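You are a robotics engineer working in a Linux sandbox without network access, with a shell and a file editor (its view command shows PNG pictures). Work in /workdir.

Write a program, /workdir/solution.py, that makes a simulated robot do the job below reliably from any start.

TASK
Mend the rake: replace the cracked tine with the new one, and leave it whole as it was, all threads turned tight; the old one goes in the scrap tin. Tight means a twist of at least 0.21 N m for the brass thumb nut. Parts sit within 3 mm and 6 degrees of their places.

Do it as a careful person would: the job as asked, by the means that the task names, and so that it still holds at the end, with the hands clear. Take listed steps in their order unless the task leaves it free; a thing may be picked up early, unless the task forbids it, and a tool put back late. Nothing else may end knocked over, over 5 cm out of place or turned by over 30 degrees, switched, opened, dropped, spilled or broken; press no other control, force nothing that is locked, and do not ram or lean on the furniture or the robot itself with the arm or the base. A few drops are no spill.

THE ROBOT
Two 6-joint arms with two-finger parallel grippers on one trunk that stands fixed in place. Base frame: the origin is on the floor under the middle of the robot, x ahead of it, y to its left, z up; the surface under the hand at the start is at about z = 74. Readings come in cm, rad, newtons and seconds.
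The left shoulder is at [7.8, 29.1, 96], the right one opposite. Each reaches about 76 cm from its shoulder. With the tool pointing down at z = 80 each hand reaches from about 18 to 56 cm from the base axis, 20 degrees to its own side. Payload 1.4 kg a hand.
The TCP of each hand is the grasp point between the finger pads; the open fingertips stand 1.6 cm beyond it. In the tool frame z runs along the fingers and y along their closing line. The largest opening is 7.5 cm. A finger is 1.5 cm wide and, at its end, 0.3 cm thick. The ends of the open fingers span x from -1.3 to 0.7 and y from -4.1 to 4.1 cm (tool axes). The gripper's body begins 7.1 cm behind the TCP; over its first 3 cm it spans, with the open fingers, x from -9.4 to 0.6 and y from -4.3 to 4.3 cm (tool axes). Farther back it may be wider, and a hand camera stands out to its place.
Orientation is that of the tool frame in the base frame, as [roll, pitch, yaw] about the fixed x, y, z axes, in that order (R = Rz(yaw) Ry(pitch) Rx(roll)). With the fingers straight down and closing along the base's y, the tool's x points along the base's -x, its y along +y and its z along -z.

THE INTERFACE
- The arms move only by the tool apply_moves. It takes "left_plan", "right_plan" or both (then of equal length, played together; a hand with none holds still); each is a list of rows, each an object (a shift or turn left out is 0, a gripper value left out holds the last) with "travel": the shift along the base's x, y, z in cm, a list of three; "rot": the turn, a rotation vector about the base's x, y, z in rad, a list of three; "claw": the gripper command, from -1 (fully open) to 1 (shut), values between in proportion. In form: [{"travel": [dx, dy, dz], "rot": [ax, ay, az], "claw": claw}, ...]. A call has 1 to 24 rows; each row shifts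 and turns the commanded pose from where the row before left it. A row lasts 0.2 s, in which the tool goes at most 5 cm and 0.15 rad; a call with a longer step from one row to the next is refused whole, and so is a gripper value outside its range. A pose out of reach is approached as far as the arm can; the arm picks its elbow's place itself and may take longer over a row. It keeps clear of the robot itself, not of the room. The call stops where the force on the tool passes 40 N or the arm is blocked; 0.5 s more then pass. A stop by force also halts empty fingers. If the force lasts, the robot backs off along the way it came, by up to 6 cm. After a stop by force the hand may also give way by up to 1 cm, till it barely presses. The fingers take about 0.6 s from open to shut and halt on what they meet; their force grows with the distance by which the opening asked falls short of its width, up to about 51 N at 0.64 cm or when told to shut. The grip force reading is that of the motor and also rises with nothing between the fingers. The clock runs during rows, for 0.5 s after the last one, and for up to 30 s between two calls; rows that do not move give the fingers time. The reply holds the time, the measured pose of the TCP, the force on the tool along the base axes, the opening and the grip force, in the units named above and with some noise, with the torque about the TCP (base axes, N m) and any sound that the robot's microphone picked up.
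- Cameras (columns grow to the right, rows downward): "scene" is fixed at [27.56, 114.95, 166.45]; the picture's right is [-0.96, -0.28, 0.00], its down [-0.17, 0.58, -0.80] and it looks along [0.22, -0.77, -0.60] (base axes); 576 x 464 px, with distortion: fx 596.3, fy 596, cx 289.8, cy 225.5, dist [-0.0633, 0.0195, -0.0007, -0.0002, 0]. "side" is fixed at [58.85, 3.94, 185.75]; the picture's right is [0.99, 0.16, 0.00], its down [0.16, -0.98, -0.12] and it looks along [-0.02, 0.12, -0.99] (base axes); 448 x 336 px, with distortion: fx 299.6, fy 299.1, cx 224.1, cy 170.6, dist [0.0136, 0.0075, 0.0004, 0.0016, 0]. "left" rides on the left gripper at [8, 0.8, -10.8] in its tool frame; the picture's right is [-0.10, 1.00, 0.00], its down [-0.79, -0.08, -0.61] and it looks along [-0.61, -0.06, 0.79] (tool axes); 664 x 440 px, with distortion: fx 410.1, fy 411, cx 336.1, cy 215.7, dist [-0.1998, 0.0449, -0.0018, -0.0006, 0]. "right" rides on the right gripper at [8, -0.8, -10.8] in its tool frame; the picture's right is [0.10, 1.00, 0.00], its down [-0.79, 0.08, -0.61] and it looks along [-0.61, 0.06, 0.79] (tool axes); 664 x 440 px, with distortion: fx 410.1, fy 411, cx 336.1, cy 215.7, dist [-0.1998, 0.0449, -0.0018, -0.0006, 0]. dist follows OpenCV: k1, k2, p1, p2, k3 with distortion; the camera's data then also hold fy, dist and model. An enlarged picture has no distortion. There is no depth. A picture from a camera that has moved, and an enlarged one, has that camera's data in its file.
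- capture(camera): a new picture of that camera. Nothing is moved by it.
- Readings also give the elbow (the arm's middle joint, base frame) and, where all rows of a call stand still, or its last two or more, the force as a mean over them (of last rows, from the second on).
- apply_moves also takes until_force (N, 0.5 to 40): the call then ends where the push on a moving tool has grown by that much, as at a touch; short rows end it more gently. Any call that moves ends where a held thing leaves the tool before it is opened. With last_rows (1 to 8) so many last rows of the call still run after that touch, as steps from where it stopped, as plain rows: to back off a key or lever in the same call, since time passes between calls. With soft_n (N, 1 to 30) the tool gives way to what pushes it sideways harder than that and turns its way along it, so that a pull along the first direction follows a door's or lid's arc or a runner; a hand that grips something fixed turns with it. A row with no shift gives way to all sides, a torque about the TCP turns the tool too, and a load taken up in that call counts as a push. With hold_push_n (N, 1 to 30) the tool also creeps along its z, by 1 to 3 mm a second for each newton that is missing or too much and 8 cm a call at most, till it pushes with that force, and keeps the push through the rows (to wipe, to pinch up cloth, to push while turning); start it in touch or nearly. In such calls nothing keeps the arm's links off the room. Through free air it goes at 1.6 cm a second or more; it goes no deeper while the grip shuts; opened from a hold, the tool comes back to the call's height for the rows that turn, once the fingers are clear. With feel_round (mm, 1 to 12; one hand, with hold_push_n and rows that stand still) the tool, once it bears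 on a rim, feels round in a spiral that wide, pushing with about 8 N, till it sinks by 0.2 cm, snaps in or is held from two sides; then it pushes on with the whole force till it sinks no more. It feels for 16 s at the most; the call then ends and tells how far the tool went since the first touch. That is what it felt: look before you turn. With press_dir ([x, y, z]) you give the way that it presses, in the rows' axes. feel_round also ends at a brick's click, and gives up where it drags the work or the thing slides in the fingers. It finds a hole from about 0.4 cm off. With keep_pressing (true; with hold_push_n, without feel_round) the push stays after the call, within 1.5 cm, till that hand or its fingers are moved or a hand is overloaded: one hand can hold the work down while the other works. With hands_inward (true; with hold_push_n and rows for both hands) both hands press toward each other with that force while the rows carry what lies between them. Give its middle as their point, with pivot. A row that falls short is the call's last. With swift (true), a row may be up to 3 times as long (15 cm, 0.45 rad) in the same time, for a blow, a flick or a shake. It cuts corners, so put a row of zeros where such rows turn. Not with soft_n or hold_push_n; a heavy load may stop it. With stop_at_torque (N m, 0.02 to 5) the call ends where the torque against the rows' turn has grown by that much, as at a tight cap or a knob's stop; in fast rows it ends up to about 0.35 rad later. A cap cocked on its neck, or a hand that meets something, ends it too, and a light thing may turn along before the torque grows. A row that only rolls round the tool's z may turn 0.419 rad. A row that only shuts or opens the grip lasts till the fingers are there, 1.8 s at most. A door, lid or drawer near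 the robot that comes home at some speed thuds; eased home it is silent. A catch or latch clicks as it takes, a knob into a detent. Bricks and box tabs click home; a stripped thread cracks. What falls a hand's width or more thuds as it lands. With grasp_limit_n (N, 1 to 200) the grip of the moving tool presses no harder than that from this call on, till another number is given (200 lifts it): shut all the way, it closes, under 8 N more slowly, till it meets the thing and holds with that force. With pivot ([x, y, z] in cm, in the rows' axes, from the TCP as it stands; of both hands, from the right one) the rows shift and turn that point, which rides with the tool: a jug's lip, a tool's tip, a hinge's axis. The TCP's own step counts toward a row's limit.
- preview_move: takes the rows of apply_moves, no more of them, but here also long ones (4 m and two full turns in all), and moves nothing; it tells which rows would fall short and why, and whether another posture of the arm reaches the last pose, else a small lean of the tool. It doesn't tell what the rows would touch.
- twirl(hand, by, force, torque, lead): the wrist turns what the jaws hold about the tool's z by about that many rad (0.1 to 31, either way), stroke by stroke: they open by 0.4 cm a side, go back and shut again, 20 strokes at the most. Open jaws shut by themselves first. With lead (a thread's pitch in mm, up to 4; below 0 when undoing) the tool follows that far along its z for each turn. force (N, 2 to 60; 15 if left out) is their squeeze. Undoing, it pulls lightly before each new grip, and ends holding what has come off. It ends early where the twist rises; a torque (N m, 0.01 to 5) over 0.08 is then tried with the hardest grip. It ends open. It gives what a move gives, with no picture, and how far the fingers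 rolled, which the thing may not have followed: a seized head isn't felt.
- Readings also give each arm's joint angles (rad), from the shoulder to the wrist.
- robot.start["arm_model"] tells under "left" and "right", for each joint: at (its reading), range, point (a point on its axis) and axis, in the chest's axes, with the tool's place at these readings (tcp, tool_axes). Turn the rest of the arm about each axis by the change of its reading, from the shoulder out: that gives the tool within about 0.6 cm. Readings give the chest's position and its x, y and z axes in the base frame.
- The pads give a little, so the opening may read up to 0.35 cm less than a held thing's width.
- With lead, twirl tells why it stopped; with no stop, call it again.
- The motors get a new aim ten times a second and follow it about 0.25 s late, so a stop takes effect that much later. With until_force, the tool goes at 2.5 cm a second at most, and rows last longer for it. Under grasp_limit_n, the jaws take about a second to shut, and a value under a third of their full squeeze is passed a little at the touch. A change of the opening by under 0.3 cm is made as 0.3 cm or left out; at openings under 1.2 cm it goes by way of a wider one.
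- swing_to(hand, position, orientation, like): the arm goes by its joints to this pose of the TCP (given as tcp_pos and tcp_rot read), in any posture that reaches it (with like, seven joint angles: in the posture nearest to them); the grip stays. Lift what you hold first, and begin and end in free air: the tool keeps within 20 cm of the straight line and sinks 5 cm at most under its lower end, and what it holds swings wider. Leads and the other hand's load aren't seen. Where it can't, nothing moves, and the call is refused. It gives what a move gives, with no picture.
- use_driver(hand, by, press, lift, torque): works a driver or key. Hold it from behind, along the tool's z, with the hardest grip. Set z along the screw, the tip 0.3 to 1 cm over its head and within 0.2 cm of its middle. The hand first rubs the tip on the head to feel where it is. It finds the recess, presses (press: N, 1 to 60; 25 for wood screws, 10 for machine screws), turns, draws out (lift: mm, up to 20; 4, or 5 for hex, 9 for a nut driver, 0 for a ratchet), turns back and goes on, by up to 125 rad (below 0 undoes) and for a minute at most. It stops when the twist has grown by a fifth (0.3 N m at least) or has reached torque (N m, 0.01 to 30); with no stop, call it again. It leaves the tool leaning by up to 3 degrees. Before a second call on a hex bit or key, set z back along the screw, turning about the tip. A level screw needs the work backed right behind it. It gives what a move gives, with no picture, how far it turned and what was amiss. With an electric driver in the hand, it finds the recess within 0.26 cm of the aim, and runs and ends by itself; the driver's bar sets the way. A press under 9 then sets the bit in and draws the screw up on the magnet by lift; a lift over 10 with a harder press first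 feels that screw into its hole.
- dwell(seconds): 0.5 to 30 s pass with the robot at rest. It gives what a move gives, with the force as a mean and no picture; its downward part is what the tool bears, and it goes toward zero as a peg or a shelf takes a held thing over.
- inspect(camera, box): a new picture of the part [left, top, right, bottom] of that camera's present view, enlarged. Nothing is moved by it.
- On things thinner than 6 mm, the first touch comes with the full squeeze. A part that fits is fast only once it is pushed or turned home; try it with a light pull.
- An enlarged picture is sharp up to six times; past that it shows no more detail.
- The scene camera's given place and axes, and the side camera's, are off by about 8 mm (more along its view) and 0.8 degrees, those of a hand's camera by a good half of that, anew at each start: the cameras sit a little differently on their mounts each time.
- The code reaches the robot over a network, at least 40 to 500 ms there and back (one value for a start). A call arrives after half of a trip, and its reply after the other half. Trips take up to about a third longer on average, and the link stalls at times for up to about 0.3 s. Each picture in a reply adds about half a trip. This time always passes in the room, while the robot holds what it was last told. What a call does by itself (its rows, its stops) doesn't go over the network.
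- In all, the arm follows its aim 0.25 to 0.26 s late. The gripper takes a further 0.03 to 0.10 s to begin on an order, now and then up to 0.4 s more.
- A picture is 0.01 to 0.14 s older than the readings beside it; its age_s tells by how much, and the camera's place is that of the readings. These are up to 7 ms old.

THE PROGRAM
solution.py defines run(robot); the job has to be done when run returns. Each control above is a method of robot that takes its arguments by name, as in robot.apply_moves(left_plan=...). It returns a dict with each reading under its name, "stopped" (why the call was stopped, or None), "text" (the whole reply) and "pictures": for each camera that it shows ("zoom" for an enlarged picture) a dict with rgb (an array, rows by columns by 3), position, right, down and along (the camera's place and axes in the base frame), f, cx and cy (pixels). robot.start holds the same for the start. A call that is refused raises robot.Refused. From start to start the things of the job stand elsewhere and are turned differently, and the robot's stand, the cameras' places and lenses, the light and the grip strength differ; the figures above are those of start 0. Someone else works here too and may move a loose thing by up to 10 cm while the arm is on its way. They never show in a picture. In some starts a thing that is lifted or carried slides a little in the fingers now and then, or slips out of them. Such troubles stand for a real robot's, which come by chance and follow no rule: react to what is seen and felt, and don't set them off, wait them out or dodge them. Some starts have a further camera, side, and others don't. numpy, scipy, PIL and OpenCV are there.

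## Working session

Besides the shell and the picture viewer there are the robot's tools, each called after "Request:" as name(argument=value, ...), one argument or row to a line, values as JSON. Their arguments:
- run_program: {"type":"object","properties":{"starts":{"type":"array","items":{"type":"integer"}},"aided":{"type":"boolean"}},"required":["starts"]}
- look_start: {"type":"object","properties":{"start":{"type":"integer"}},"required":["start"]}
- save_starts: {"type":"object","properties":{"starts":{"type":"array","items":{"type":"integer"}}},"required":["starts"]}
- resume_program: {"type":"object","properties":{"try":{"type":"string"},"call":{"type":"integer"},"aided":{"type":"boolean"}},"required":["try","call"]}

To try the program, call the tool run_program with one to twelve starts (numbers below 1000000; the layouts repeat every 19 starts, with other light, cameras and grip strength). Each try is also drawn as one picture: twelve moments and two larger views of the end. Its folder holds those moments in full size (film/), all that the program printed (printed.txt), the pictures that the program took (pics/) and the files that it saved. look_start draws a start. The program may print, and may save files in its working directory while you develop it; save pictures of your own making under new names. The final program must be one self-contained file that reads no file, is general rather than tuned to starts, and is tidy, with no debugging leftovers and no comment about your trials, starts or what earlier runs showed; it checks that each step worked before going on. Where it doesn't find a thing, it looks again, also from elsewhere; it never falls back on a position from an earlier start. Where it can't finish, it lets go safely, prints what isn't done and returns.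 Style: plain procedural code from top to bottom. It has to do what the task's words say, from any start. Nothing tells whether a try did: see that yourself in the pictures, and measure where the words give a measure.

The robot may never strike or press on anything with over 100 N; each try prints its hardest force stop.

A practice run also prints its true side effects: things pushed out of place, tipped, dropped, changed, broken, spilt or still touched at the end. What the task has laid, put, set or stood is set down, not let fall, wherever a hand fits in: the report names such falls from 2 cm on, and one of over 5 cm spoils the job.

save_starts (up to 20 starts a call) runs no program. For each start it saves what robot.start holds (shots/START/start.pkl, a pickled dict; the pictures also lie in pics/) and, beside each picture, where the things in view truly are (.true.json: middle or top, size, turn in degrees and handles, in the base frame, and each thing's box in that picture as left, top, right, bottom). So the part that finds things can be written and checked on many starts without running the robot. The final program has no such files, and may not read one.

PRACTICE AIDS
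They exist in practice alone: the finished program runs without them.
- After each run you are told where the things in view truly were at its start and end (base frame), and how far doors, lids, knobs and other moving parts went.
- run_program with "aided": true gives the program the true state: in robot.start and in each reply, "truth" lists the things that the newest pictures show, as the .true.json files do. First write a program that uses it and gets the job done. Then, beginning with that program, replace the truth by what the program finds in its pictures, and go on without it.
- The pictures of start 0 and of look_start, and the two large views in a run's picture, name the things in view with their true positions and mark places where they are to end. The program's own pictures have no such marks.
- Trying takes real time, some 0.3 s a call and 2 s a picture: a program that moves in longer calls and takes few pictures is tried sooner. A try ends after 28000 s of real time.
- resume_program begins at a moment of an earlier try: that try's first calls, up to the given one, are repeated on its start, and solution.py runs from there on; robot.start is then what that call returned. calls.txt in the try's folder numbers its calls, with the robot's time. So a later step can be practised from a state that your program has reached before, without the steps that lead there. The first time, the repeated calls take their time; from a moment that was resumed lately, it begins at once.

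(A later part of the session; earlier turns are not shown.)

Request:
run_program(
  starts=[100,101,102,103,104,105,106,107,108,109,110,111],
)

```text
start 100: the program ran to its end; ended at 1698 s after 944 calls; force stops 0; side effects: none; picture: runs/036_start100/film.png
truly, at the start (base frame, cm): tine middle [49.5, 10.6, 79.8], turned -90.0 degrees; tine middle [49.5, 7.8, 79.8], turned -90.0 degrees; tine middle [49.5, 5.0, 79.8], turned -90.0 degrees; tine middle [45.8, -19.4, 78.8], turned -113.0 degrees; tine middle [49.5, -0.6, 79.8], turned -90.0 degrees; keeper bar middle [49.5, 5.0, 77.9], turned -90.0 degrees; brass thumb nut middle [49.5, 15.0, 79.1], turned -90.0 degrees; brass thumb nut middle [49.5, -5.0, 79.1], turned -90.0 degrees; cracked tine middle [49.5, 2.2, 79.8], turned -90.0 degrees; rake scrap top [58.5, -21.0, 74.4], turned -90.0 degrees; tine block middle [42.9, -26.4, 75.0], turned -113.0 degrees; bar rest middle [48.5, 35.0, 74.7], turned -90.0 degrees; scrap tin middle [58.5, -21.0, 75.5], turned -90.0 degrees
truly, at the end (base frame, cm): tine middle [49.5, 10.6, 79.8], turned -90.0 degrees; tine middle [49.5, 7.8, 79.8], turned -90.0 degrees; tine middle [49.5, 5.0, 79.8], turned -90.0 degrees; tine middle [49.5, 2.2, 79.8], turned -109.0 degrees; tine middle [49.5, -0.6, 79.8], turned -90.0 degrees; keeper bar middle [49.6, 4.9, 77.9], turned -90.0 degrees; brass thumb nut middle [49.5, 15.0, 79.1], turned -2.0 degrees; brass thumb nut middle [49.5, -5.0, 79.1], turned -139.0 degrees; cracked tine middle [58.8, -21.8, 75.1], turned 179.0 degrees; rake scrap top [58.5, -21.0, 74.4], turned -90.0 degrees; tine block middle [42.9, -26.3, 75.0], turned -112.0 degrees; bar rest middle [48.5, 35.0, 74.7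], turned -90.0 degrees; scrap tin middle [58.5, -21.0, 75.5], turned -90.0 degrees

start 101: the program ran to its end; ended at 1586 s after 838 calls; force stops 0; side effects: none; picture: runs/036_start101/film.png
truly, at the start (base frame, cm): tine middle [49.5, 10.6, 79.8], turned -90.0 degrees; tine middle [49.5, 7.8, 79.8], turned -90.0 degrees; tine middle [49.5, 5.0, 79.8], turned -90.0 degrees; tine middle [39.6, -17.9, 78.8], turned -76.0 degrees; tine middle [49.5, -0.6, 79.8], turned -90.0 degrees; keeper bar middle [49.5, 5.0, 77.9], turned -90.0 degrees; brass thumb nut middle [49.5, 15.0, 79.1], turned -90.0 degrees; brass thumb nut middle [49.5, -5.0, 79.1], turned -90.0 degrees; cracked tine middle [49.5, 2.2, 79.8], turned -90.0 degrees; rake scrap top [58.5, -21.0, 74.4], turned -90.0 degrees; tine block middle [41.5, -25.2, 75.0], turned -76.0 degrees; bar rest middle [48.5, 35.0, 74.7], turned -90.0 degrees; scrap tin middle [58.5, -21.0, 75.5], turned -90.0 degrees
truly, at the end (base frame, cm): tine middle [49.5, 10.6, 79.8], turned -90.0 degrees; tine middle [49.5, 7.8, 79.8], turned -90.0 degrees; tine middle [49.5, 5.0, 79.8], turned -90.0 degrees; tine middle [49.5, 2.2, 79.8], turned -86.0 degrees; tine middle [49.5, -0.6, 79.8], turned -90.0 degrees; keeper bar middle [49.5, 5.0, 77.9], turned -90.0 degrees; brass thumb nut middle [49.5, 15.0, 79.1], turned -35.0 degrees; brass thumb nut middle [49.5, -5.0, 79.1], turned -94.0 degrees; cracked tine middle [58.9, -21.7, 75.1], turned 178.0 degrees; rake scrap top [58.5, -21.0, 74.4], turned -90.0 degrees; tine block middle [41.5, -25.1, 75.0], turned -75.0 degrees; bar rest middle [48.5, 35.0, 74.7], turned -90.0 degrees; scrap tin middle [58.5, -21.0, 75.5], turned -90.0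 degrees

start 102: the program ran to its end; ended at 1914 s after 982 calls; force stops 0; side effects: none; picture: runs/036_start102/film.png
truly, at the start (base frame, cm): tine middle [49.5, 10.6, 79.8], turned -90.0 degrees; tine middle [49.5, 7.8, 79.8], turned -90.0 degrees; tine middle [49.5, 5.0, 79.8], turned -90.0 degrees; tine middle [58.3, -17.0, 78.8], turned -81.0 degrees; tine middle [49.5, -0.6, 79.8], turned -90.0 degrees; keeper bar middle [49.5, 5.0, 77.9], turned -90.0 degrees; brass thumb nut middle [49.5, 15.0, 79.1], turned -90.0 degrees; brass thumb nut middle [49.5, -5.0, 79.1], turned -90.0 degrees; cracked tine middle [49.5, 2.2, 79.8], turned -90.0 degrees; rake scrap top [39.2, 1.3, 74.4], turned 82.0 degrees; scrap tin middle [39.2, 1.3, 75.5], turned 82.0 degrees; bar rest middle [48.5, 35.0, 74.7], turned -90.0 degrees; tine block middle [59.5, -24.4, 75.0], turned -81.0 degrees
truly, at the end (base frame, cm): tine middle [49.5, 10.6, 79.8], turned -90.0 degrees; tine middle [49.5, 7.8, 79.8], turned -90.0 degrees; tine middle [49.5, 5.0, 79.8], turned -90.0 degrees; tine middle [49.4, 2.2, 79.8], turned -76.0 degrees; tine middle [49.5, -0.6, 79.8], turned -90.0 degrees; keeper bar middle [49.4, 5.1, 77.9], turned -90.0 degrees; brass thumb nut middle [49.5, 15.0, 79.1], turned -35.0 degrees; brass thumb nut middle [49.5, -5.0, 79.1], turned -121.0 degrees; cracked tine middle [39.9, 0.9, 75.1], turned -170.0 degrees; rake scrap top [39.2, 1.4, 74.4], turned 82.0 degrees; bar rest middle [48.5, 35.0, 74.7], turned -90.0 degrees; tine block middle [59.5, -24.3, 75.0], turned -81.0 degrees; scrap tin middle [39.2, 1.4, 75.5], turned 82.0 degrees

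start 103: the program ran to its end; ended at 1662 s after 828 calls; force stops 0; side effects: none; picture: runs/036_start103/film.png
truly, at the start (base frame, cm): tine middle [49.5, 10.6, 79.8], turned -90.0 degrees; tine middle [49.5, 7.8, 79.8], turned -90.0 degrees; tine middle [49.5, 5.0, 79.8], turned -90.0 degrees; tine middle [31.2, -12.3, 78.8], turned -65.0 degrees; tine middle [49.5, -0.6, 79.8], turned -90.0 degrees; keeper bar middle [49.5, 5.0, 77.9], turned -90.0 degrees; brass thumb nut middle [49.5, 15.0, 79.1], turned -90.0 degrees; brass thumb nut middle [49.5, -5.0, 79.1], turned -90.0 degrees; cracked tine middle [49.5, 2.2, 79.8], turned -90.0 degrees; rake scrap top [58.5, -21.0, 74.4], turned -90.0 degrees; tine block middle [34.4, -19.1, 75.0], turned -65.0 degrees; bar rest middle [48.5, 35.0, 74.7], turned -90.0 degrees; scrap tin middle [58.5, -21.0, 75.5], turned -90.0 degrees
truly, at the end (base frame, cm): tine middle [49.5, 10.6, 79.8], turned -89.0 degrees; tine middle [49.5, 7.8, 79.8], turned -89.0 degrees; tine middle [49.5, 5.0, 79.8], turned -89.0 degrees; tine middle [49.5, 2.2, 79.8], turned -135.0 degrees; tine middle [49.5, -0.6, 79.8], turned -89.0 degrees; keeper bar middle [49.5, 5.1, 77.9], turned -90.0 degrees; brass thumb nut middle [49.5, 15.0, 79.1], turned 12.0 degrees; brass thumb nut middle [49.5, -5.0, 79.1], turned -130.0 degrees; cracked tine middle [58.5, -21.9, 75.1], turned 170.0 degrees; rake scrap top [58.5, -21.0, 74.4], turned -90.0 degrees; bar rest middle [48.5, 35.0, 74.7], turned -90.0 degrees; tine block middle [34.4, -19.1, 75.0], turned -65.0 degrees; scrap tin middle [58.5, -21.0, 75.5], turned -90.0 degrees

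start 104: the program ran to its end; ended at 1916 s after 1004 calls; force stops 0; side effects: none; picture: runs/036_start104/film.png
truly, at the start (base frame, cm): tine middle [49.5, 0.6, 79.8], turned -90.0 degrees; tine middle [49.5, -2.2, 79.8], turned -90.0 degrees; tine middle [49.5, -5.0, 79.8], turned -90.0 degrees; tine middle [41.0, -26.2, 78.8], turned -120.0 degrees; tine middle [49.5, -10.6, 79.8], turned -90.0 degrees; keeper bar middle [49.5, -5.0, 77.9], turned -90.0 degrees; brass thumb nut middle [49.5, 5.0, 79.1], turned -90.0 degrees; brass thumb nut middle [49.5, -15.0, 79.1], turned -90.0 degrees; cracked tine middle [49.5, -7.8, 79.8], turned -90.0 degrees; rake scrap top [58.5, -31.0, 74.4], turned -90.0 degrees; tine block middle [37.2, -32.7, 75.0], turned -120.0 degrees; bar rest middle [48.5, 25.0, 74.7], turned -90.0 degrees; scrap tin middle [58.5, -31.0, 75.5], turned -90.0 degrees
truly, at the end (base frame, cm): tine middle [49.5, 0.6, 79.8], turned -45.0 degrees; tine middle [49.5, -2.2, 79.8], turned -112.0 degrees; tine middle [49.5, -5.0, 79.8], turned -103.0 degrees; tine middle [49.5, -7.8, 79.8], turned -135.0 degrees; tine middle [49.5, -10.6, 79.8], turned -101.0 degrees; keeper bar middle [49.6, -4.9, 77.9], turned -90.0 degrees; brass thumb nut middle [49.5, 5.0, 79.1], turned -4.0 degrees; brass thumb nut middle [49.5, -15.0, 79.1], turned 153.0 degrees; cracked tine middle [58.7, -30.4, 75.1], turned 2.0 degrees; rake scrap top [58.5, -31.1, 74.4], turned -90.0 degrees; tine block middle [37.1, -32.7, 75.0], turned -120.0 degrees; bar rest middle [48.5, 25.0, 74.7], turned -90.0 degrees; scrap tin middle [58.5, -31.1, 75.5], turned -90.0 degrees

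start 105: the program ran to its end; ended at 1645 s after 890 calls; force stops 0; side effects: none; picture: runs/036_start105/film.png
truly, at the start (base frame, cm): tine middle [49.5, 10.6, 79.8], turned -90.0 degrees; tine middle [49.5, 7.8, 79.8], turned -90.0 degrees; tine middle [49.5, 5.0, 79.8], turned -90.0 degrees; tine middle [33.5, -14.8, 78.8], turned -83.0 degrees; tine middle [49.5, -0.6, 79.8], turned -90.0 degrees; keeper bar middle [49.5, 5.0, 77.9], turned -90.0 degrees; brass thumb nut middle [49.5, 15.0, 79.1], turned -90.0 degrees; brass thumb nut middle [49.5, -5.0, 79.1], turned -90.0 degrees; cracked tine middle [49.5, 2.2, 79.8], turned -90.0 degrees; rake scrap top [58.5, -21.0, 74.4], turned -90.0 degrees; tine block middle [34.4, -22.3, 75.0], turned -83.0 degrees; bar rest middle [48.5, 35.0, 74.7], turned -90.0 degrees; scrap tin middle [58.5, -21.0, 75.5], turned -90.0 degrees
truly, at the end (base frame, cm): tine middle [49.5, 10.6, 79.8], turned -90.0 degrees; tine middle [49.5, 7.8, 79.8], turned -90.0 degrees; tine middle [49.5, 5.0, 79.8], turned -90.0 degrees; tine middle [49.5, 2.2, 79.8], turned -135.0 degrees; tine middle [49.5, -0.6, 79.8], turned -89.0 degrees; keeper bar middle [49.5, 5.1, 77.9], turned -90.0 degrees; brass thumb nut middle [49.5, 15.0, 79.1], turned -34.0 degrees; brass thumb nut middle [49.5, -5.0, 79.1], turned -150.0 degrees; cracked tine middle [59.0, -21.9, 75.1], turned -180.0 degrees; rake scrap top [58.5, -21.0, 74.4], turned -90.0 degrees; tine block middle [34.4, -22.3, 75.0], turned -83.0 degrees; bar rest middle [48.5, 35.0, 74.7], turned -90.0 degrees; scrap tin middle [58.5, -21.0, 75.5], turned -90.0 degrees

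start 106: the program ran to its end; ended at 1731 s after 837 calls; force stops 0; side effects: none; picture: runs/036_start106/film.png
truly, at the start (base frame, cm): tine middle [49.5, 15.6, 79.8], turned -90.0 degrees; tine middle [49.5, 12.8, 79.8], turned -90.0 degrees; tine middle [49.5, 10.0, 79.8], turned -90.0 degrees; tine middle [39.7, -11.4, 78.8], turned -59.0 degrees; tine middle [49.5, 4.4, 79.8], turned -90.0 degrees; keeper bar middle [49.5, 10.0, 77.9], turned -90.0 degrees; brass thumb nut middle [49.5, 20.0, 79.1], turned -90.0 degrees; brass thumb nut middle [49.5, 0.0, 79.1], turned -90.0 degrees; cracked tine middle [49.5, 7.2, 79.8], turned -90.0 degrees; rake scrap top [58.5, -16.0, 74.4], turned -90.0 degrees; tine block middle [43.6, -17.8, 75.0], turned -59.0 degrees; scrap tin middle [58.5, -16.0, 75.5], turned -90.0 degrees; bar rest middle [48.5, 40.0, 74.7], turned -90.0 degrees
truly, at the end (base frame, cm): tine middle [49.5, 15.6, 79.8], turned -90.0 degrees; tine middle [49.5, 12.8, 79.8], turned -90.0 degrees; tine middle [49.5, 10.0, 79.8], turned -90.0 degrees; tine middle [49.5, 7.2, 79.8], turned -77.0 degrees; tine middle [49.5, 4.4, 79.8], turned -90.0 degrees; keeper bar middle [49.5, 10.1, 77.9], turned -90.0 degrees; brass thumb nut middle [49.5, 20.0, 79.1], turned 5.0 degrees; brass thumb nut middle [49.5, 0.0, 79.1], turned -89.0 degrees; cracked tine middle [58.6, -16.8, 75.1], turned 179.0 degrees; rake scrap top [58.5, -16.0, 74.4], turned -90.0 degrees; bar rest middle [48.5, 40.0, 74.7], turned -90.0 degrees; tine block middle [43.5, -17.9, 75.0], turned -58.0 degrees; scrap tin middle [58.5, -16.0, 75.5], turned -90.0 degrees

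start 107: the program ran to its end; ended at 1775 s after 842 calls; force stops 0; side effects: none; picture: runs/036_start107/film.png
truly, at the start (base frame, cm): tine middle [49.5, 0.6, 79.8], turned -90.0 degrees; tine middle [49.5, -2.2, 79.8], turned -90.0 degrees; tine middle [49.5, -5.0, 79.8], turned -90.0 degrees; tine middle [32.1, -16.3, 78.8], turned -74.0 degrees; tine middle [49.5, -10.6, 79.8], turned -90.0 degrees; keeper bar middle [49.5, -5.0, 77.9], turned -90.0 degrees; brass thumb nut middle [49.5, 5.0, 79.1], turned -90.0 degrees; brass thumb nut middle [49.5, -15.0, 79.1], turned -90.0 degrees; cracked tine middle [49.5, -7.8, 79.8], turned -90.0 degrees; rake scrap top [58.5, -31.0, 74.4], turned -90.0 degrees; tine block middle [34.1, -23.5, 75.0], turned -74.0 degrees; bar rest middle [48.5, 25.0, 74.7], turned -90.0 degrees; scrap tin middle [58.5, -31.0, 75.5], turned -90.0 degrees
truly, at the end (base frame, cm): tine middle [49.5, 0.6, 79.8], turned -90.0 degrees; tine middle [49.5, -2.2, 79.8], turned -90.0 degrees; tine middle [49.5, -5.0, 79.8], turned -90.0 degrees; tine middle [49.5, -7.8, 79.8], turned -139.0 degrees; tine middle [49.5, -10.6, 79.8], turned -90.0 degrees; keeper bar middle [49.5, -5.0, 77.9], turned -90.0 degrees; brass thumb nut middle [49.5, 5.0, 79.1], turned -23.0 degrees; brass thumb nut middle [49.5, -15.0, 79.1], turned -125.0 degrees; cracked tine middle [58.5, -30.7, 75.1], turned 2.0 degrees; rake scrap top [58.5, -31.0, 74.4], turned -90.0 degrees; tine block middle [34.1, -23.6, 75.0], turned -75.0 degrees; bar rest middle [48.5, 25.0, 74.7], turned -90.0 degrees; scrap tin middle [58.5, -31.0, 75.5], turned -90.0 degrees

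start 108: the program ran to its end; ended at 1633 s after 851 calls; force stops 0; side effects: none; picture: runs/036_start108/film.png
truly, at the start (base frame, cm): tine middle [49.5, 10.6, 79.8], turned -90.0 degrees; tine middle [49.5, 7.8, 79.8], turned -90.0 degrees; tine middle [49.5, 5.0, 79.8], turned -90.0 degrees; tine middle [56.9, -16.0, 78.8], turned -64.0 degrees; tine middle [49.5, -0.6, 79.8], turned -90.0 degrees; keeper bar middle [49.5, 5.0, 77.9], turned -90.0 degrees; brass thumb nut middle [49.5, 15.0, 79.1], turned -90.0 degrees; brass thumb nut middle [49.5, -5.0, 79.1], turned -90.0 degrees; cracked tine middle [49.5, 2.2, 79.8], turned -90.0 degrees; rake scrap top [38.8, -11.2, 74.4], turned -100.0 degrees; scrap tin middle [38.8, -11.2, 75.5], turned -100.0 degrees; bar rest middle [48.5, 35.0, 74.7], turned -90.0 degrees
truly, at the end (base frame, cm): tine middle [49.5, 10.6, 79.8], turned -90.0 degrees; tine middle [49.5, 7.8, 79.8], turned -90.0 degrees; tine middle [49.5, 5.0, 79.8], turned -90.0 degrees; tine middle [49.5, 2.2, 79.8], turned -90.0 degrees; tine middle [49.5, -0.6, 79.8], turned -90.0 degrees; keeper bar middle [49.5, 5.0, 77.9], turned -90.0 degrees; brass thumb nut middle [49.5, 15.0, 79.1], turned -35.0 degrees; brass thumb nut middle [49.5, -5.0, 79.1], turned -93.0 degrees; cracked tine middle [38.6, -10.3, 75.1], turned 2.0 degrees; rake scrap top [38.8, -11.2, 74.4], turned -100.0 degrees; bar rest middle [48.5, 35.0, 74.7], turned -90.0 degrees; scrap tin middle [38.8, -11.2, 75.5], turned -100.0 degrees; tine block middle [60.3, -23.0, 75.0], turned -63.0 degrees

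start 109: the program ran to its end; ended at 1755 s after 842 calls; force stops 0; side effects: none; picture: runs/036_start109/film.png
truly, at the start (base frame, cm): tine middle [49.5, 10.6, 79.8], turned -90.0 degrees; tine middle [49.5, 7.8, 79.8], turned -90.0 degrees; tine middle [49.5, 5.0, 79.8], turned -90.0 degrees; tine middle [41.4, -10.1, 78.8], turned -74.0 degrees; tine middle [49.5, -0.6, 79.8], turned -90.0 degrees; keeper bar middle [49.5, 5.0, 77.9], turned -90.0 degrees; brass thumb nut middle [49.5, 15.0, 79.1], turned -90.0 degrees; brass thumb nut middle [49.5, -5.0, 79.1], turned -90.0 degrees; cracked tine middle [49.5, 2.2, 79.8], turned -90.0 degrees; rake scrap top [58.5, -21.0, 74.4], turned -90.0 degrees; tine block middle [43.5, -17.3, 75.0], turned -74.0 degrees; bar rest middle [48.5, 35.0, 74.7], turned -90.0 degrees; scrap tin middle [58.5, -21.0, 75.5], turned -90.0 degrees
truly, at the end (base frame, cm): tine middle [49.5, 10.6, 79.8], turned -90.0 degrees; tine middle [49.5, 7.8, 79.8], turned -90.0 degrees; tine middle [49.5, 5.0, 79.8], turned -89.0 degrees; tine middle [49.5, 2.2, 79.8], turned -86.0 degrees; tine middle [49.5, -0.6, 79.8], turned -89.0 degrees; keeper bar middle [49.6, 5.0, 77.9], turned -90.0 degrees; brass thumb nut middle [49.5, 15.0, 79.1], turned -33.0 degrees; brass thumb nut middle [49.5, -5.0, 79.1], turned -135.0 degrees; cracked tine middle [58.7, -21.8, 75.1], turned 178.0 degrees; rake scrap top [58.5, -21.0, 74.4], turned -90.0 degrees; bar rest middle [48.5, 35.0, 74.7], turned -90.0 degrees; tine block middle [43.4, -17.1, 75.0], turned -73.0 degrees; scrap tin middle [58.5, -21.0, 75.5], turned -90.0 degrees

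start 110: the program ran to its end; ended at 1933 s after 829 calls; force stops 0; side effects: none; picture: runs/036_start110/film.png
truly, at the start (base frame, cm): tine middle [49.5, 10.6, 79.8], turned -90.0 degrees; tine middle [49.5, 7.8, 79.8], turned -90.0 degrees; tine middle [49.5, 5.0, 79.8], turned -90.0 degrees; tine middle [48.4, -14.3, 78.8], turned -95.0 degrees; tine middle [49.5, -0.6, 79.8], turned -90.0 degrees; keeper bar middle [49.5, 5.0, 77.9], turned -90.0 degrees; brass thumb nut middle [49.5, 15.0, 79.1], turned -90.0 degrees; brass thumb nut middle [49.5, -5.0, 79.1], turned -90.0 degrees; cracked tine middle [49.5, 2.2, 79.8], turned -90.0 degrees; rake scrap top [58.5, -21.0, 74.4], turned -90.0 degrees; tine block middle [47.8, -21.7, 75.0], turned -95.0 degrees; bar rest middle [48.5, 35.0, 74.7], turned -90.0 degrees; scrap tin middle [58.5, -21.0, 75.5], turned -90.0 degrees
truly, at the end (base frame, cm): tine middle [49.5, 10.6, 79.8], turned -89.0 degrees; tine middle [49.5, 7.8, 79.8], turned -90.0 degrees; tine middle [49.5, 5.0, 79.8], turned -90.0 degrees; tine middle [49.5, 2.2, 79.8], turned -94.0 degrees; tine middle [49.5, -0.6, 79.8], turned -90.0 degrees; keeper bar middle [49.5, 5.1, 77.9], turned -90.0 degrees; brass thumb nut middle [49.5, 15.0, 79.1], turned -5.0 degrees; brass thumb nut middle [49.5, -5.0, 79.1], turned -138.0 degrees; cracked tine middle [58.6, -21.8, 75.1], turned 170.0 degrees; rake scrap top [58.5, -21.0, 74.4], turned -90.0 degrees; bar rest middle [48.5, 35.0, 74.7], turned -90.0 degrees; tine block middle [47.8, -21.6, 75.0], turned -95.0 degrees; scrap tin middle [58.5, -21.0, 75.5], turned -90.0 degrees

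start 111: the program ran to its end; ended at 1764 s after 886 calls; force stops 0; side effects: none; picture: runs/036_start111/film.png
truly, at the start (base frame, cm): tine middle [49.5, 10.6, 79.8], turned -90.0 degrees; tine middle [49.5, 7.8, 79.8], turned -90.0 degrees; tine middle [49.5, 5.0, 79.8], turned -90.0 degrees; tine middle [42.4, -16.8, 78.8], turned -79.0 degrees; tine middle [49.5, -0.6, 79.8], turned -90.0 degrees; keeper bar middle [49.5, 5.0, 77.9], turned -90.0 degrees; brass thumb nut middle [49.5, 15.0, 79.1], turned -90.0 degrees; brass thumb nut middle [49.5, -5.0, 79.1], turned -90.0 degrees; cracked tine middle [49.5, 2.2, 79.8], turned -90.0 degrees; rake scrap top [59.3, -9.5, 74.4], turned -106.0 degrees; tine block middle [43.8, -24.2, 75.0], turned -79.0 degrees; scrap tin middle [59.3, -9.5, 75.5], turned -106.0 degrees; bar rest middle [48.5, 35.0, 74.7], turned -90.0 degrees
truly, at the end (base frame, cm): tine middle [49.5, 10.6, 79.8], turned -89.0 degrees; tine middle [49.5, 7.8, 79.8], turned -89.0 degrees; tine middle [49.5, 5.0, 79.8], turned -89.0 degrees; tine middle [49.5, 2.2, 79.8], turned -88.0 degrees; tine middle [49.5, -0.6, 79.8], turned -89.0 degrees; keeper bar middle [49.4, 5.1, 77.9], turned -90.0 degrees; brass thumb nut middle [49.5, 15.0, 79.1], turned -34.0 degrees; brass thumb nut middle [49.5, -5.0, 79.1], turned -122.0 degrees; cracked tine middle [59.6, -10.3, 75.1], turned 173.0 degrees; rake scrap top [59.3, -9.5, 74.4], turned -106.0 degrees; bar rest middle [48.5, 35.0, 74.7], turned -90.0 degrees; tine block middle [43.8, -24.2, 75.0], turned -79.0 degrees; scrap tin middle [59.3, -9.5, 75.5], turned -106.0 degrees
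```

```bash
cd /workdir && cmp solution.py lib.py && for d in runs/036_start*; do echo "== $d: printed $(wc -c < $d/printed.txt) bytes"; cat $d/printed.txt; done; ls runs/036_start104; head -5 runs/036_start104/calls.txt | cut -c1-300; cp -r src old/src_036; cp solution.py old/solution_036.py
```

```text
== runs/036_start100: printed 0 bytes
== runs/036_start101: printed 0 bytes
== runs/036_start102: printed 0 bytes
== runs/036_start103: printed 0 bytes
== runs/036_start104: printed 0 bytes
== runs/036_start105: printed 0 bytes
== runs/036_start106: printed 0 bytes
== runs/036_start107: printed 0 bytes
== runs/036_start108: printed 0 bytes
== runs/036_start109: printed 0 bytes
== runs/036_start110: printed 0 bytes
== runs/036_start111: printed 0 bytes
calls.txt
film
film.png
pics
printed.txt
solution.py
1 0.1 s capture
2 5.7 s apply_moves
3 6.7 s apply_moves
4 12.0 s apply_moves
5 12.1 s inspect
```

View /workdir/runs/036_start104/film.png

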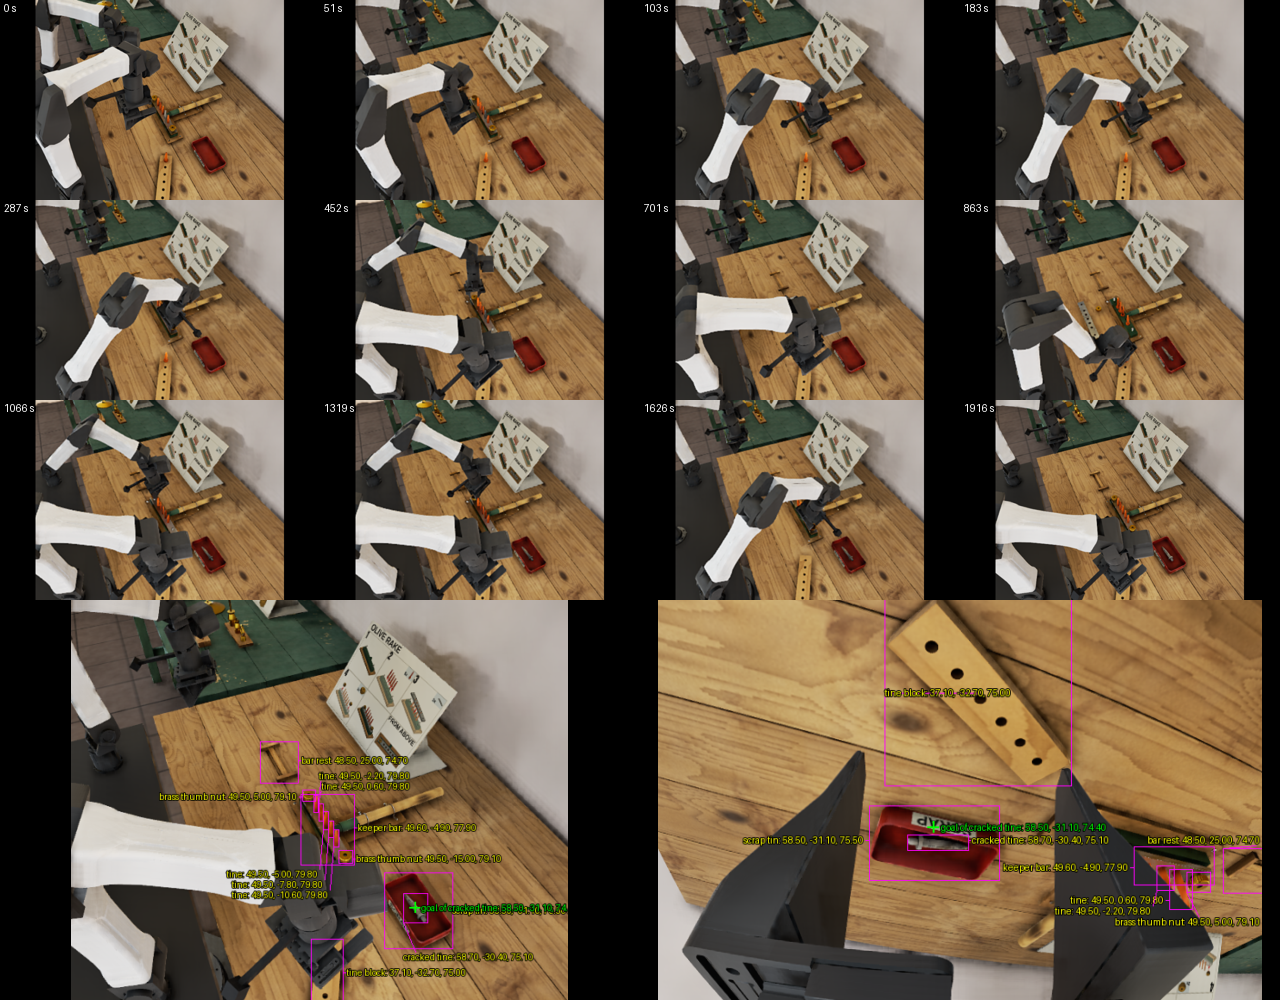

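```bash
cd /workdir && for d in runs/036_start*; do echo "== $d $(wc -l < $d/calls.txt) calls, $(ls $d/pics | grep -c -E 'png|jpg') pics"; grep -v -E '^[0-9]+ [0-9.]+ s (apply_moves|capture|inspect)$' $d/calls.txt | cut -c1-200; done; ls runs/036_start104/pics | head -8; ls runs/036_start104/film
```

```text
== runs/036_start100 944 calls, 163 pics
== runs/036_start101 838 calls, 156 pics
== runs/036_start102 982 calls, 195 pics
== runs/036_start103 828 calls, 159 pics
== runs/036_start104 1004 calls, 178 pics
== runs/036_start105 890 calls, 159 pics
== runs/036_start106 837 calls, 155 pics
== runs/036_start107 842 calls, 155 pics
== runs/036_start108 851 calls, 159 pics
== runs/036_start109 842 calls, 160 pics
== runs/036_start110 829 calls, 155 pics
== runs/036_start111 886 calls, 156 pics
000_left.json
000_left.png
000_right.json
000_right.png
000_scene.json
000_scene.png
000_side.json
000_side.png
00_0s.png
01_51s.png
02_103s.png
03_183s.png
04_287s.png
05_452s.png
06_701s.png
07_863s.png
08_1066s.png
09_1319s.png
10_1626s.png
11_1916s.png
```

```bash
cd /workdir && ls runs/036_start104/pics | grep png | tr '\n' ' '; echo; cat runs/036_start104/pics/000_left.json | head -c 600; echo; cat mont.py; grep -E 'capture|inspect' runs/036_start104/calls.txt | awk '{printf "%s:%s ", $1,$2}'
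```

```text
000_left.png 000_right.png 000_scene.png 000_side.png 001_right.png 007_zoom.png 008_left.png 012_zoom.png 013_right.png 017_right.png 018_right.png 019_scene.png 023_right.png 024_zoom.png 025_right.png 026_right.png 030_right.png 031_zoom.png 034_right.png 038_right.png 039_zoom.png 057_right.png 058_zoom.png 081_right.png 082_zoom.png 1011_right.png 1012_zoom.png 1026_right.png 1027_zoom.png 1040_right.png 1041_zoom.png 104_right.png 1053_right.png 1054_zoom.png 105_zoom.png 1060_right.png 1061_zoom.png 1063_zoom.png 1064_zoom.png 1066_zoom.png 1068_zoom.png 126_right.png 127_zoom.png 147_right.png 148_zoom.png 178_right.png 179_zoom.png 186_zoom.png 199_right.png 200_zoom.png 206_left.png 209_left.png 210_zoom.png 215_left.png 216_zoom.png 233_left.png 234_zoom.png 253_left.png 254_zoom.png 275_left.png 276_zoom.png 295_left.png 296_zoom.png 324_zoom.png 339_left.png 340_zoom.png 343_left.png 347_left.png 348_left.png 379_right.png 380_zoom.png 387_left.png 391_left.png 392_left.png 408_left.png 421_left.png 422_left.png 427_right.png 428_zoom.png 429_zoom.png 430_zoom.png 431_zoom.png 433_zoom.png 437_right.png 438_zoom.png 448_zoom.png 451_zoom.png 465_right.png 466_zoom.png 470_zoom.png 472_zoom.png 476_right.png 477_zoom.png 490_right.png 491_zoom.png 499_right.png 500_zoom.png 516_right.png 517_zoom.png 522_right.png 523_zoom.png 524_zoom.png 525_zoom.png 526_zoom.png 527_zoom.png 532_left.png 533_left.png 547_left.png 548_left.png 558_left.png 559_left.png 587_left.png 588_left.png 594_left.png 595_zoom.png 606_left.png 607_zoom.png 611_left.png 612_zoom.png 623_zoom.png 636_zoom.png 646_zoom.png 653_zoom.png 671_left.png 672_zoom.png 675_left.png 676_zoom.png 688_left.png 689_zoom.png 701_left.png 702_zoom.png 722_left.png 723_zoom.png 739_left.png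 740_zoom.png 755_left.png 756_zoom.png 770_left.png 771_zoom.png 785_left.png 786_zoom.png 791_left.png 792_zoom.png 799_left.png 800_zoom.png 808_right.png 809_zoom.png 823_right.png 824_zoom.png 829_right.png 830_zoom.png 852_right.png 855_zoom.png 867_right.png 868_zoom.png 872_right.png 873_zoom.png 876_right.png 877_zoom.png 891_right.png 892_zoom.png 897_right.png 898_zoom.png 908_zoom.png 925_right.png 926_zoom.png 930_right.png 931_zoom.png 937_right.png 938_zoom.png 951_right.png 952_zoom.png 966_right.png 967_zoom.png 982_right.png 983_zoom.png 997_right.png 998_zoom.png 
{"position": [23.86, 11.03, 108.58], "right": [0.1001, 0.9949, -0.0038], "down": [0.7872, -0.0769, 0.6119], "along": [0.6084, -0.0643, -0.791], "f": 410.1, "cx": 336.1, "cy": 215.7, "fy": 411.0, "dist": [-0.1998, 0.0449, -0.0018, -0.0006, 0], "model": "radial", "age_s": 0.122}
import sys
from PIL import Image, ImageDraw
def mont(files,out,cols=3,scale=1.0):
    ims=[Image.open(f).convert('RGB') for f in files]
    w=int(max(i.size[0] for i in ims)*scale); h=int(max(i.size[1] for i in ims)*scale)
    rows=(len(ims)+cols-1)//cols
    M=Image.new('RGB',(w*cols,h*rows))
    for k,(im,f) in enumerate(zip(ims,files)):
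        if scale!=1: im=im.resize((int(im.size[0]*scale),int(im.size[1]*scale)),Image.LANCZOS)
        ImageDraw.Draw(im).text((3,3),'/'.join(f.split('/')[-3::2]),fill=(255,255,0))
        M.paste(im,((k%cols)*w,(k//cols)*h))
    M.save(out)
if __name__=='__main__':
    mont(sys.argv[4:],sys.argv[1],int(sys.argv[2]),float(sys.argv[3]))
1:0.1 5:12.1 6:12.4 9:22.0 10:22.4 13:29.2 14:29.6 15:29.8 18:36.5 19:37.0 20:38.2 21:38.4 24:45.0 25:45.4 27:51.3 30:56.5 31:56.9 46:75.1 47:75.4 65:115.6 66:116.0 83:160.6 84:160.9 101:205.8 102:206.2 119:251.2 120:251.5 146:309.2 147:309.6 153:322.1 166:338.4 167:338.8 172:353.6 175:359.0 176:359.4 180:364.1 181:364.5 196:405.0 197:405.3 214:451.7 215:452.0 235:501.4 236:501.8 253:548.2 254:548.5 280:608.8 294:626.3 295:626.6 298:632.9 302:645.0 303:645.4 333:693.6 334:694.2 340:710.8 344:721.3 345:721.7 360:745.4 373:761.7 374:762.0 379:776.3 380:776.7 381:777.0 382:777.3 383:777.6 384:777.9 388:789.5 389:789.9 399:807.8 402:816.1 415:832.1 416:832.4 420:842.1 422:844.1 426:858.1 427:858.5 439:876.2 440:876.7 448:886.0 449:886.4 465:906.1 466:906.5 470:915.4 471:915.8 472:916.1 473:916.4 474:916.7 475:917.0 480:930.8 481:931.1 495:952.4 496:953.0 505:963.6 506:963.9 534:998.6 535:999.3 540:1016.1 541:1016.5 552:1034.7 553:1035.1 557:1039.5 558:1040.0 569:1053.1 581:1067.4 591:1079.3 598:1087.5 616:1109.2 617:1109.6 620:1112.5 621:1112.9 632:1126.1 633:1126.5 645:1156.2 646:1156.5 665:1200.5 666:1200.8 682:1242.2 683:1242.7 697:1280.9 698:1281.3 711:1318.7 712:1319.0 726:1358.2 727:1358.5 732:1371.6 733:1371.9 740:1381.8 741:1382.2 748:1399.9 749:1400.3 763:1428.4 764:1428.8 769:1447.5 770:1448.1 791:1483.9 794:1491.1 806:1505.8 807:1506.2 811:1516.7 812:1517.1 815:1524.5 816:1524.9 829:1549.8 830:1550.7 835:1556.3 836:1556.6 846:1568.5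 863:1589.3 864:1590.1 868:1599.7 869:1600.0 875:1607.2 876:1607.6 888:1640.0 889:1640.6 903:1679.0 904:1679.4 918:1718.2 919:1718.5 933:1755.1 934:1755.5 947:1792.8 948:1793.1 961:1830.4 962:1830.8 975:1865.0 976:1865.4 988:1884.8 989:1885.1 995:1901.4 996:1901.7 997:1902.0 998:1902.4 1000:1906.6 1002:1908.5 
```

```bash
cd /workdir && P=runs/036_start104/pics; python3 mont.py v/a.jpg 4 0.55 $P/{387_left,391_left,392_left,408_left,421_left,422_left,427_right,522_right,532_left,533_left,547_left,548_left,558_left,559_left,587_left,588_left,594_left,595_zoom,606_left,607_zoom}.png
```

```text
(no output)
```

View /workdir/v/a.jpg

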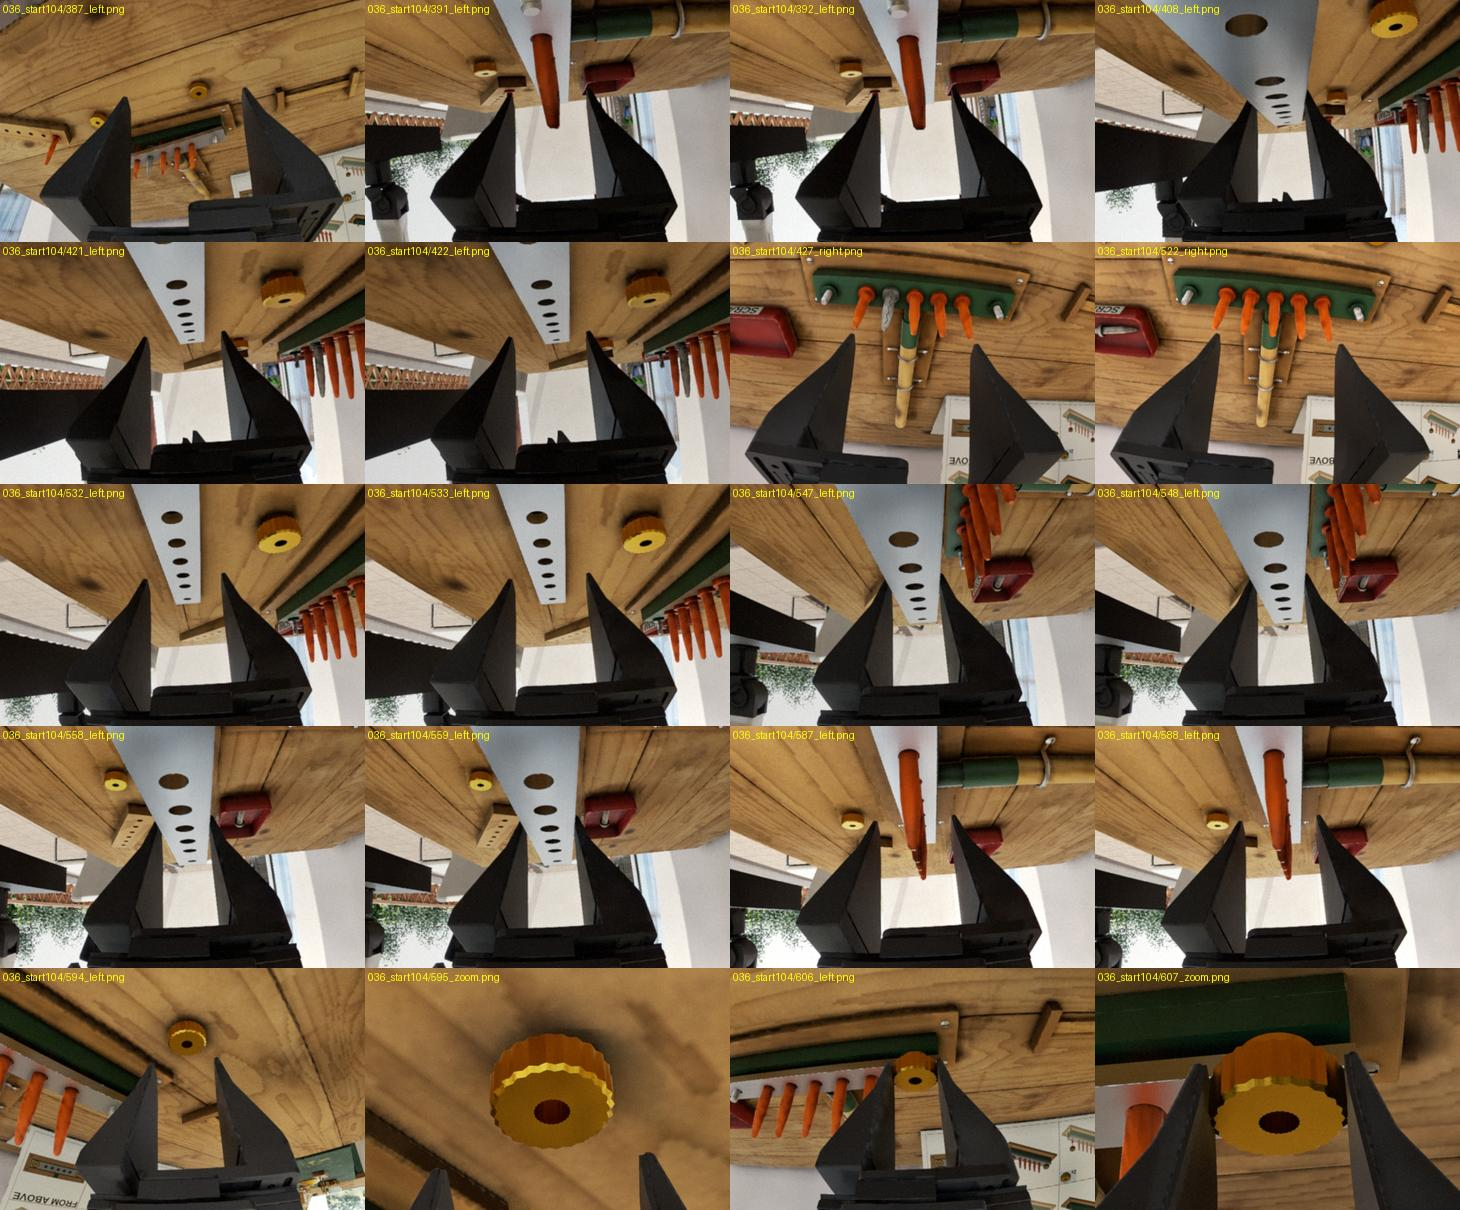

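```bash
cd /workdir && P=runs/036_start104/pics; python3 mont.py v/a.jpg 3 0.8 $P/{428,430,433,523,525,527,477,491,500}_zoom.png
```

```text
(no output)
```

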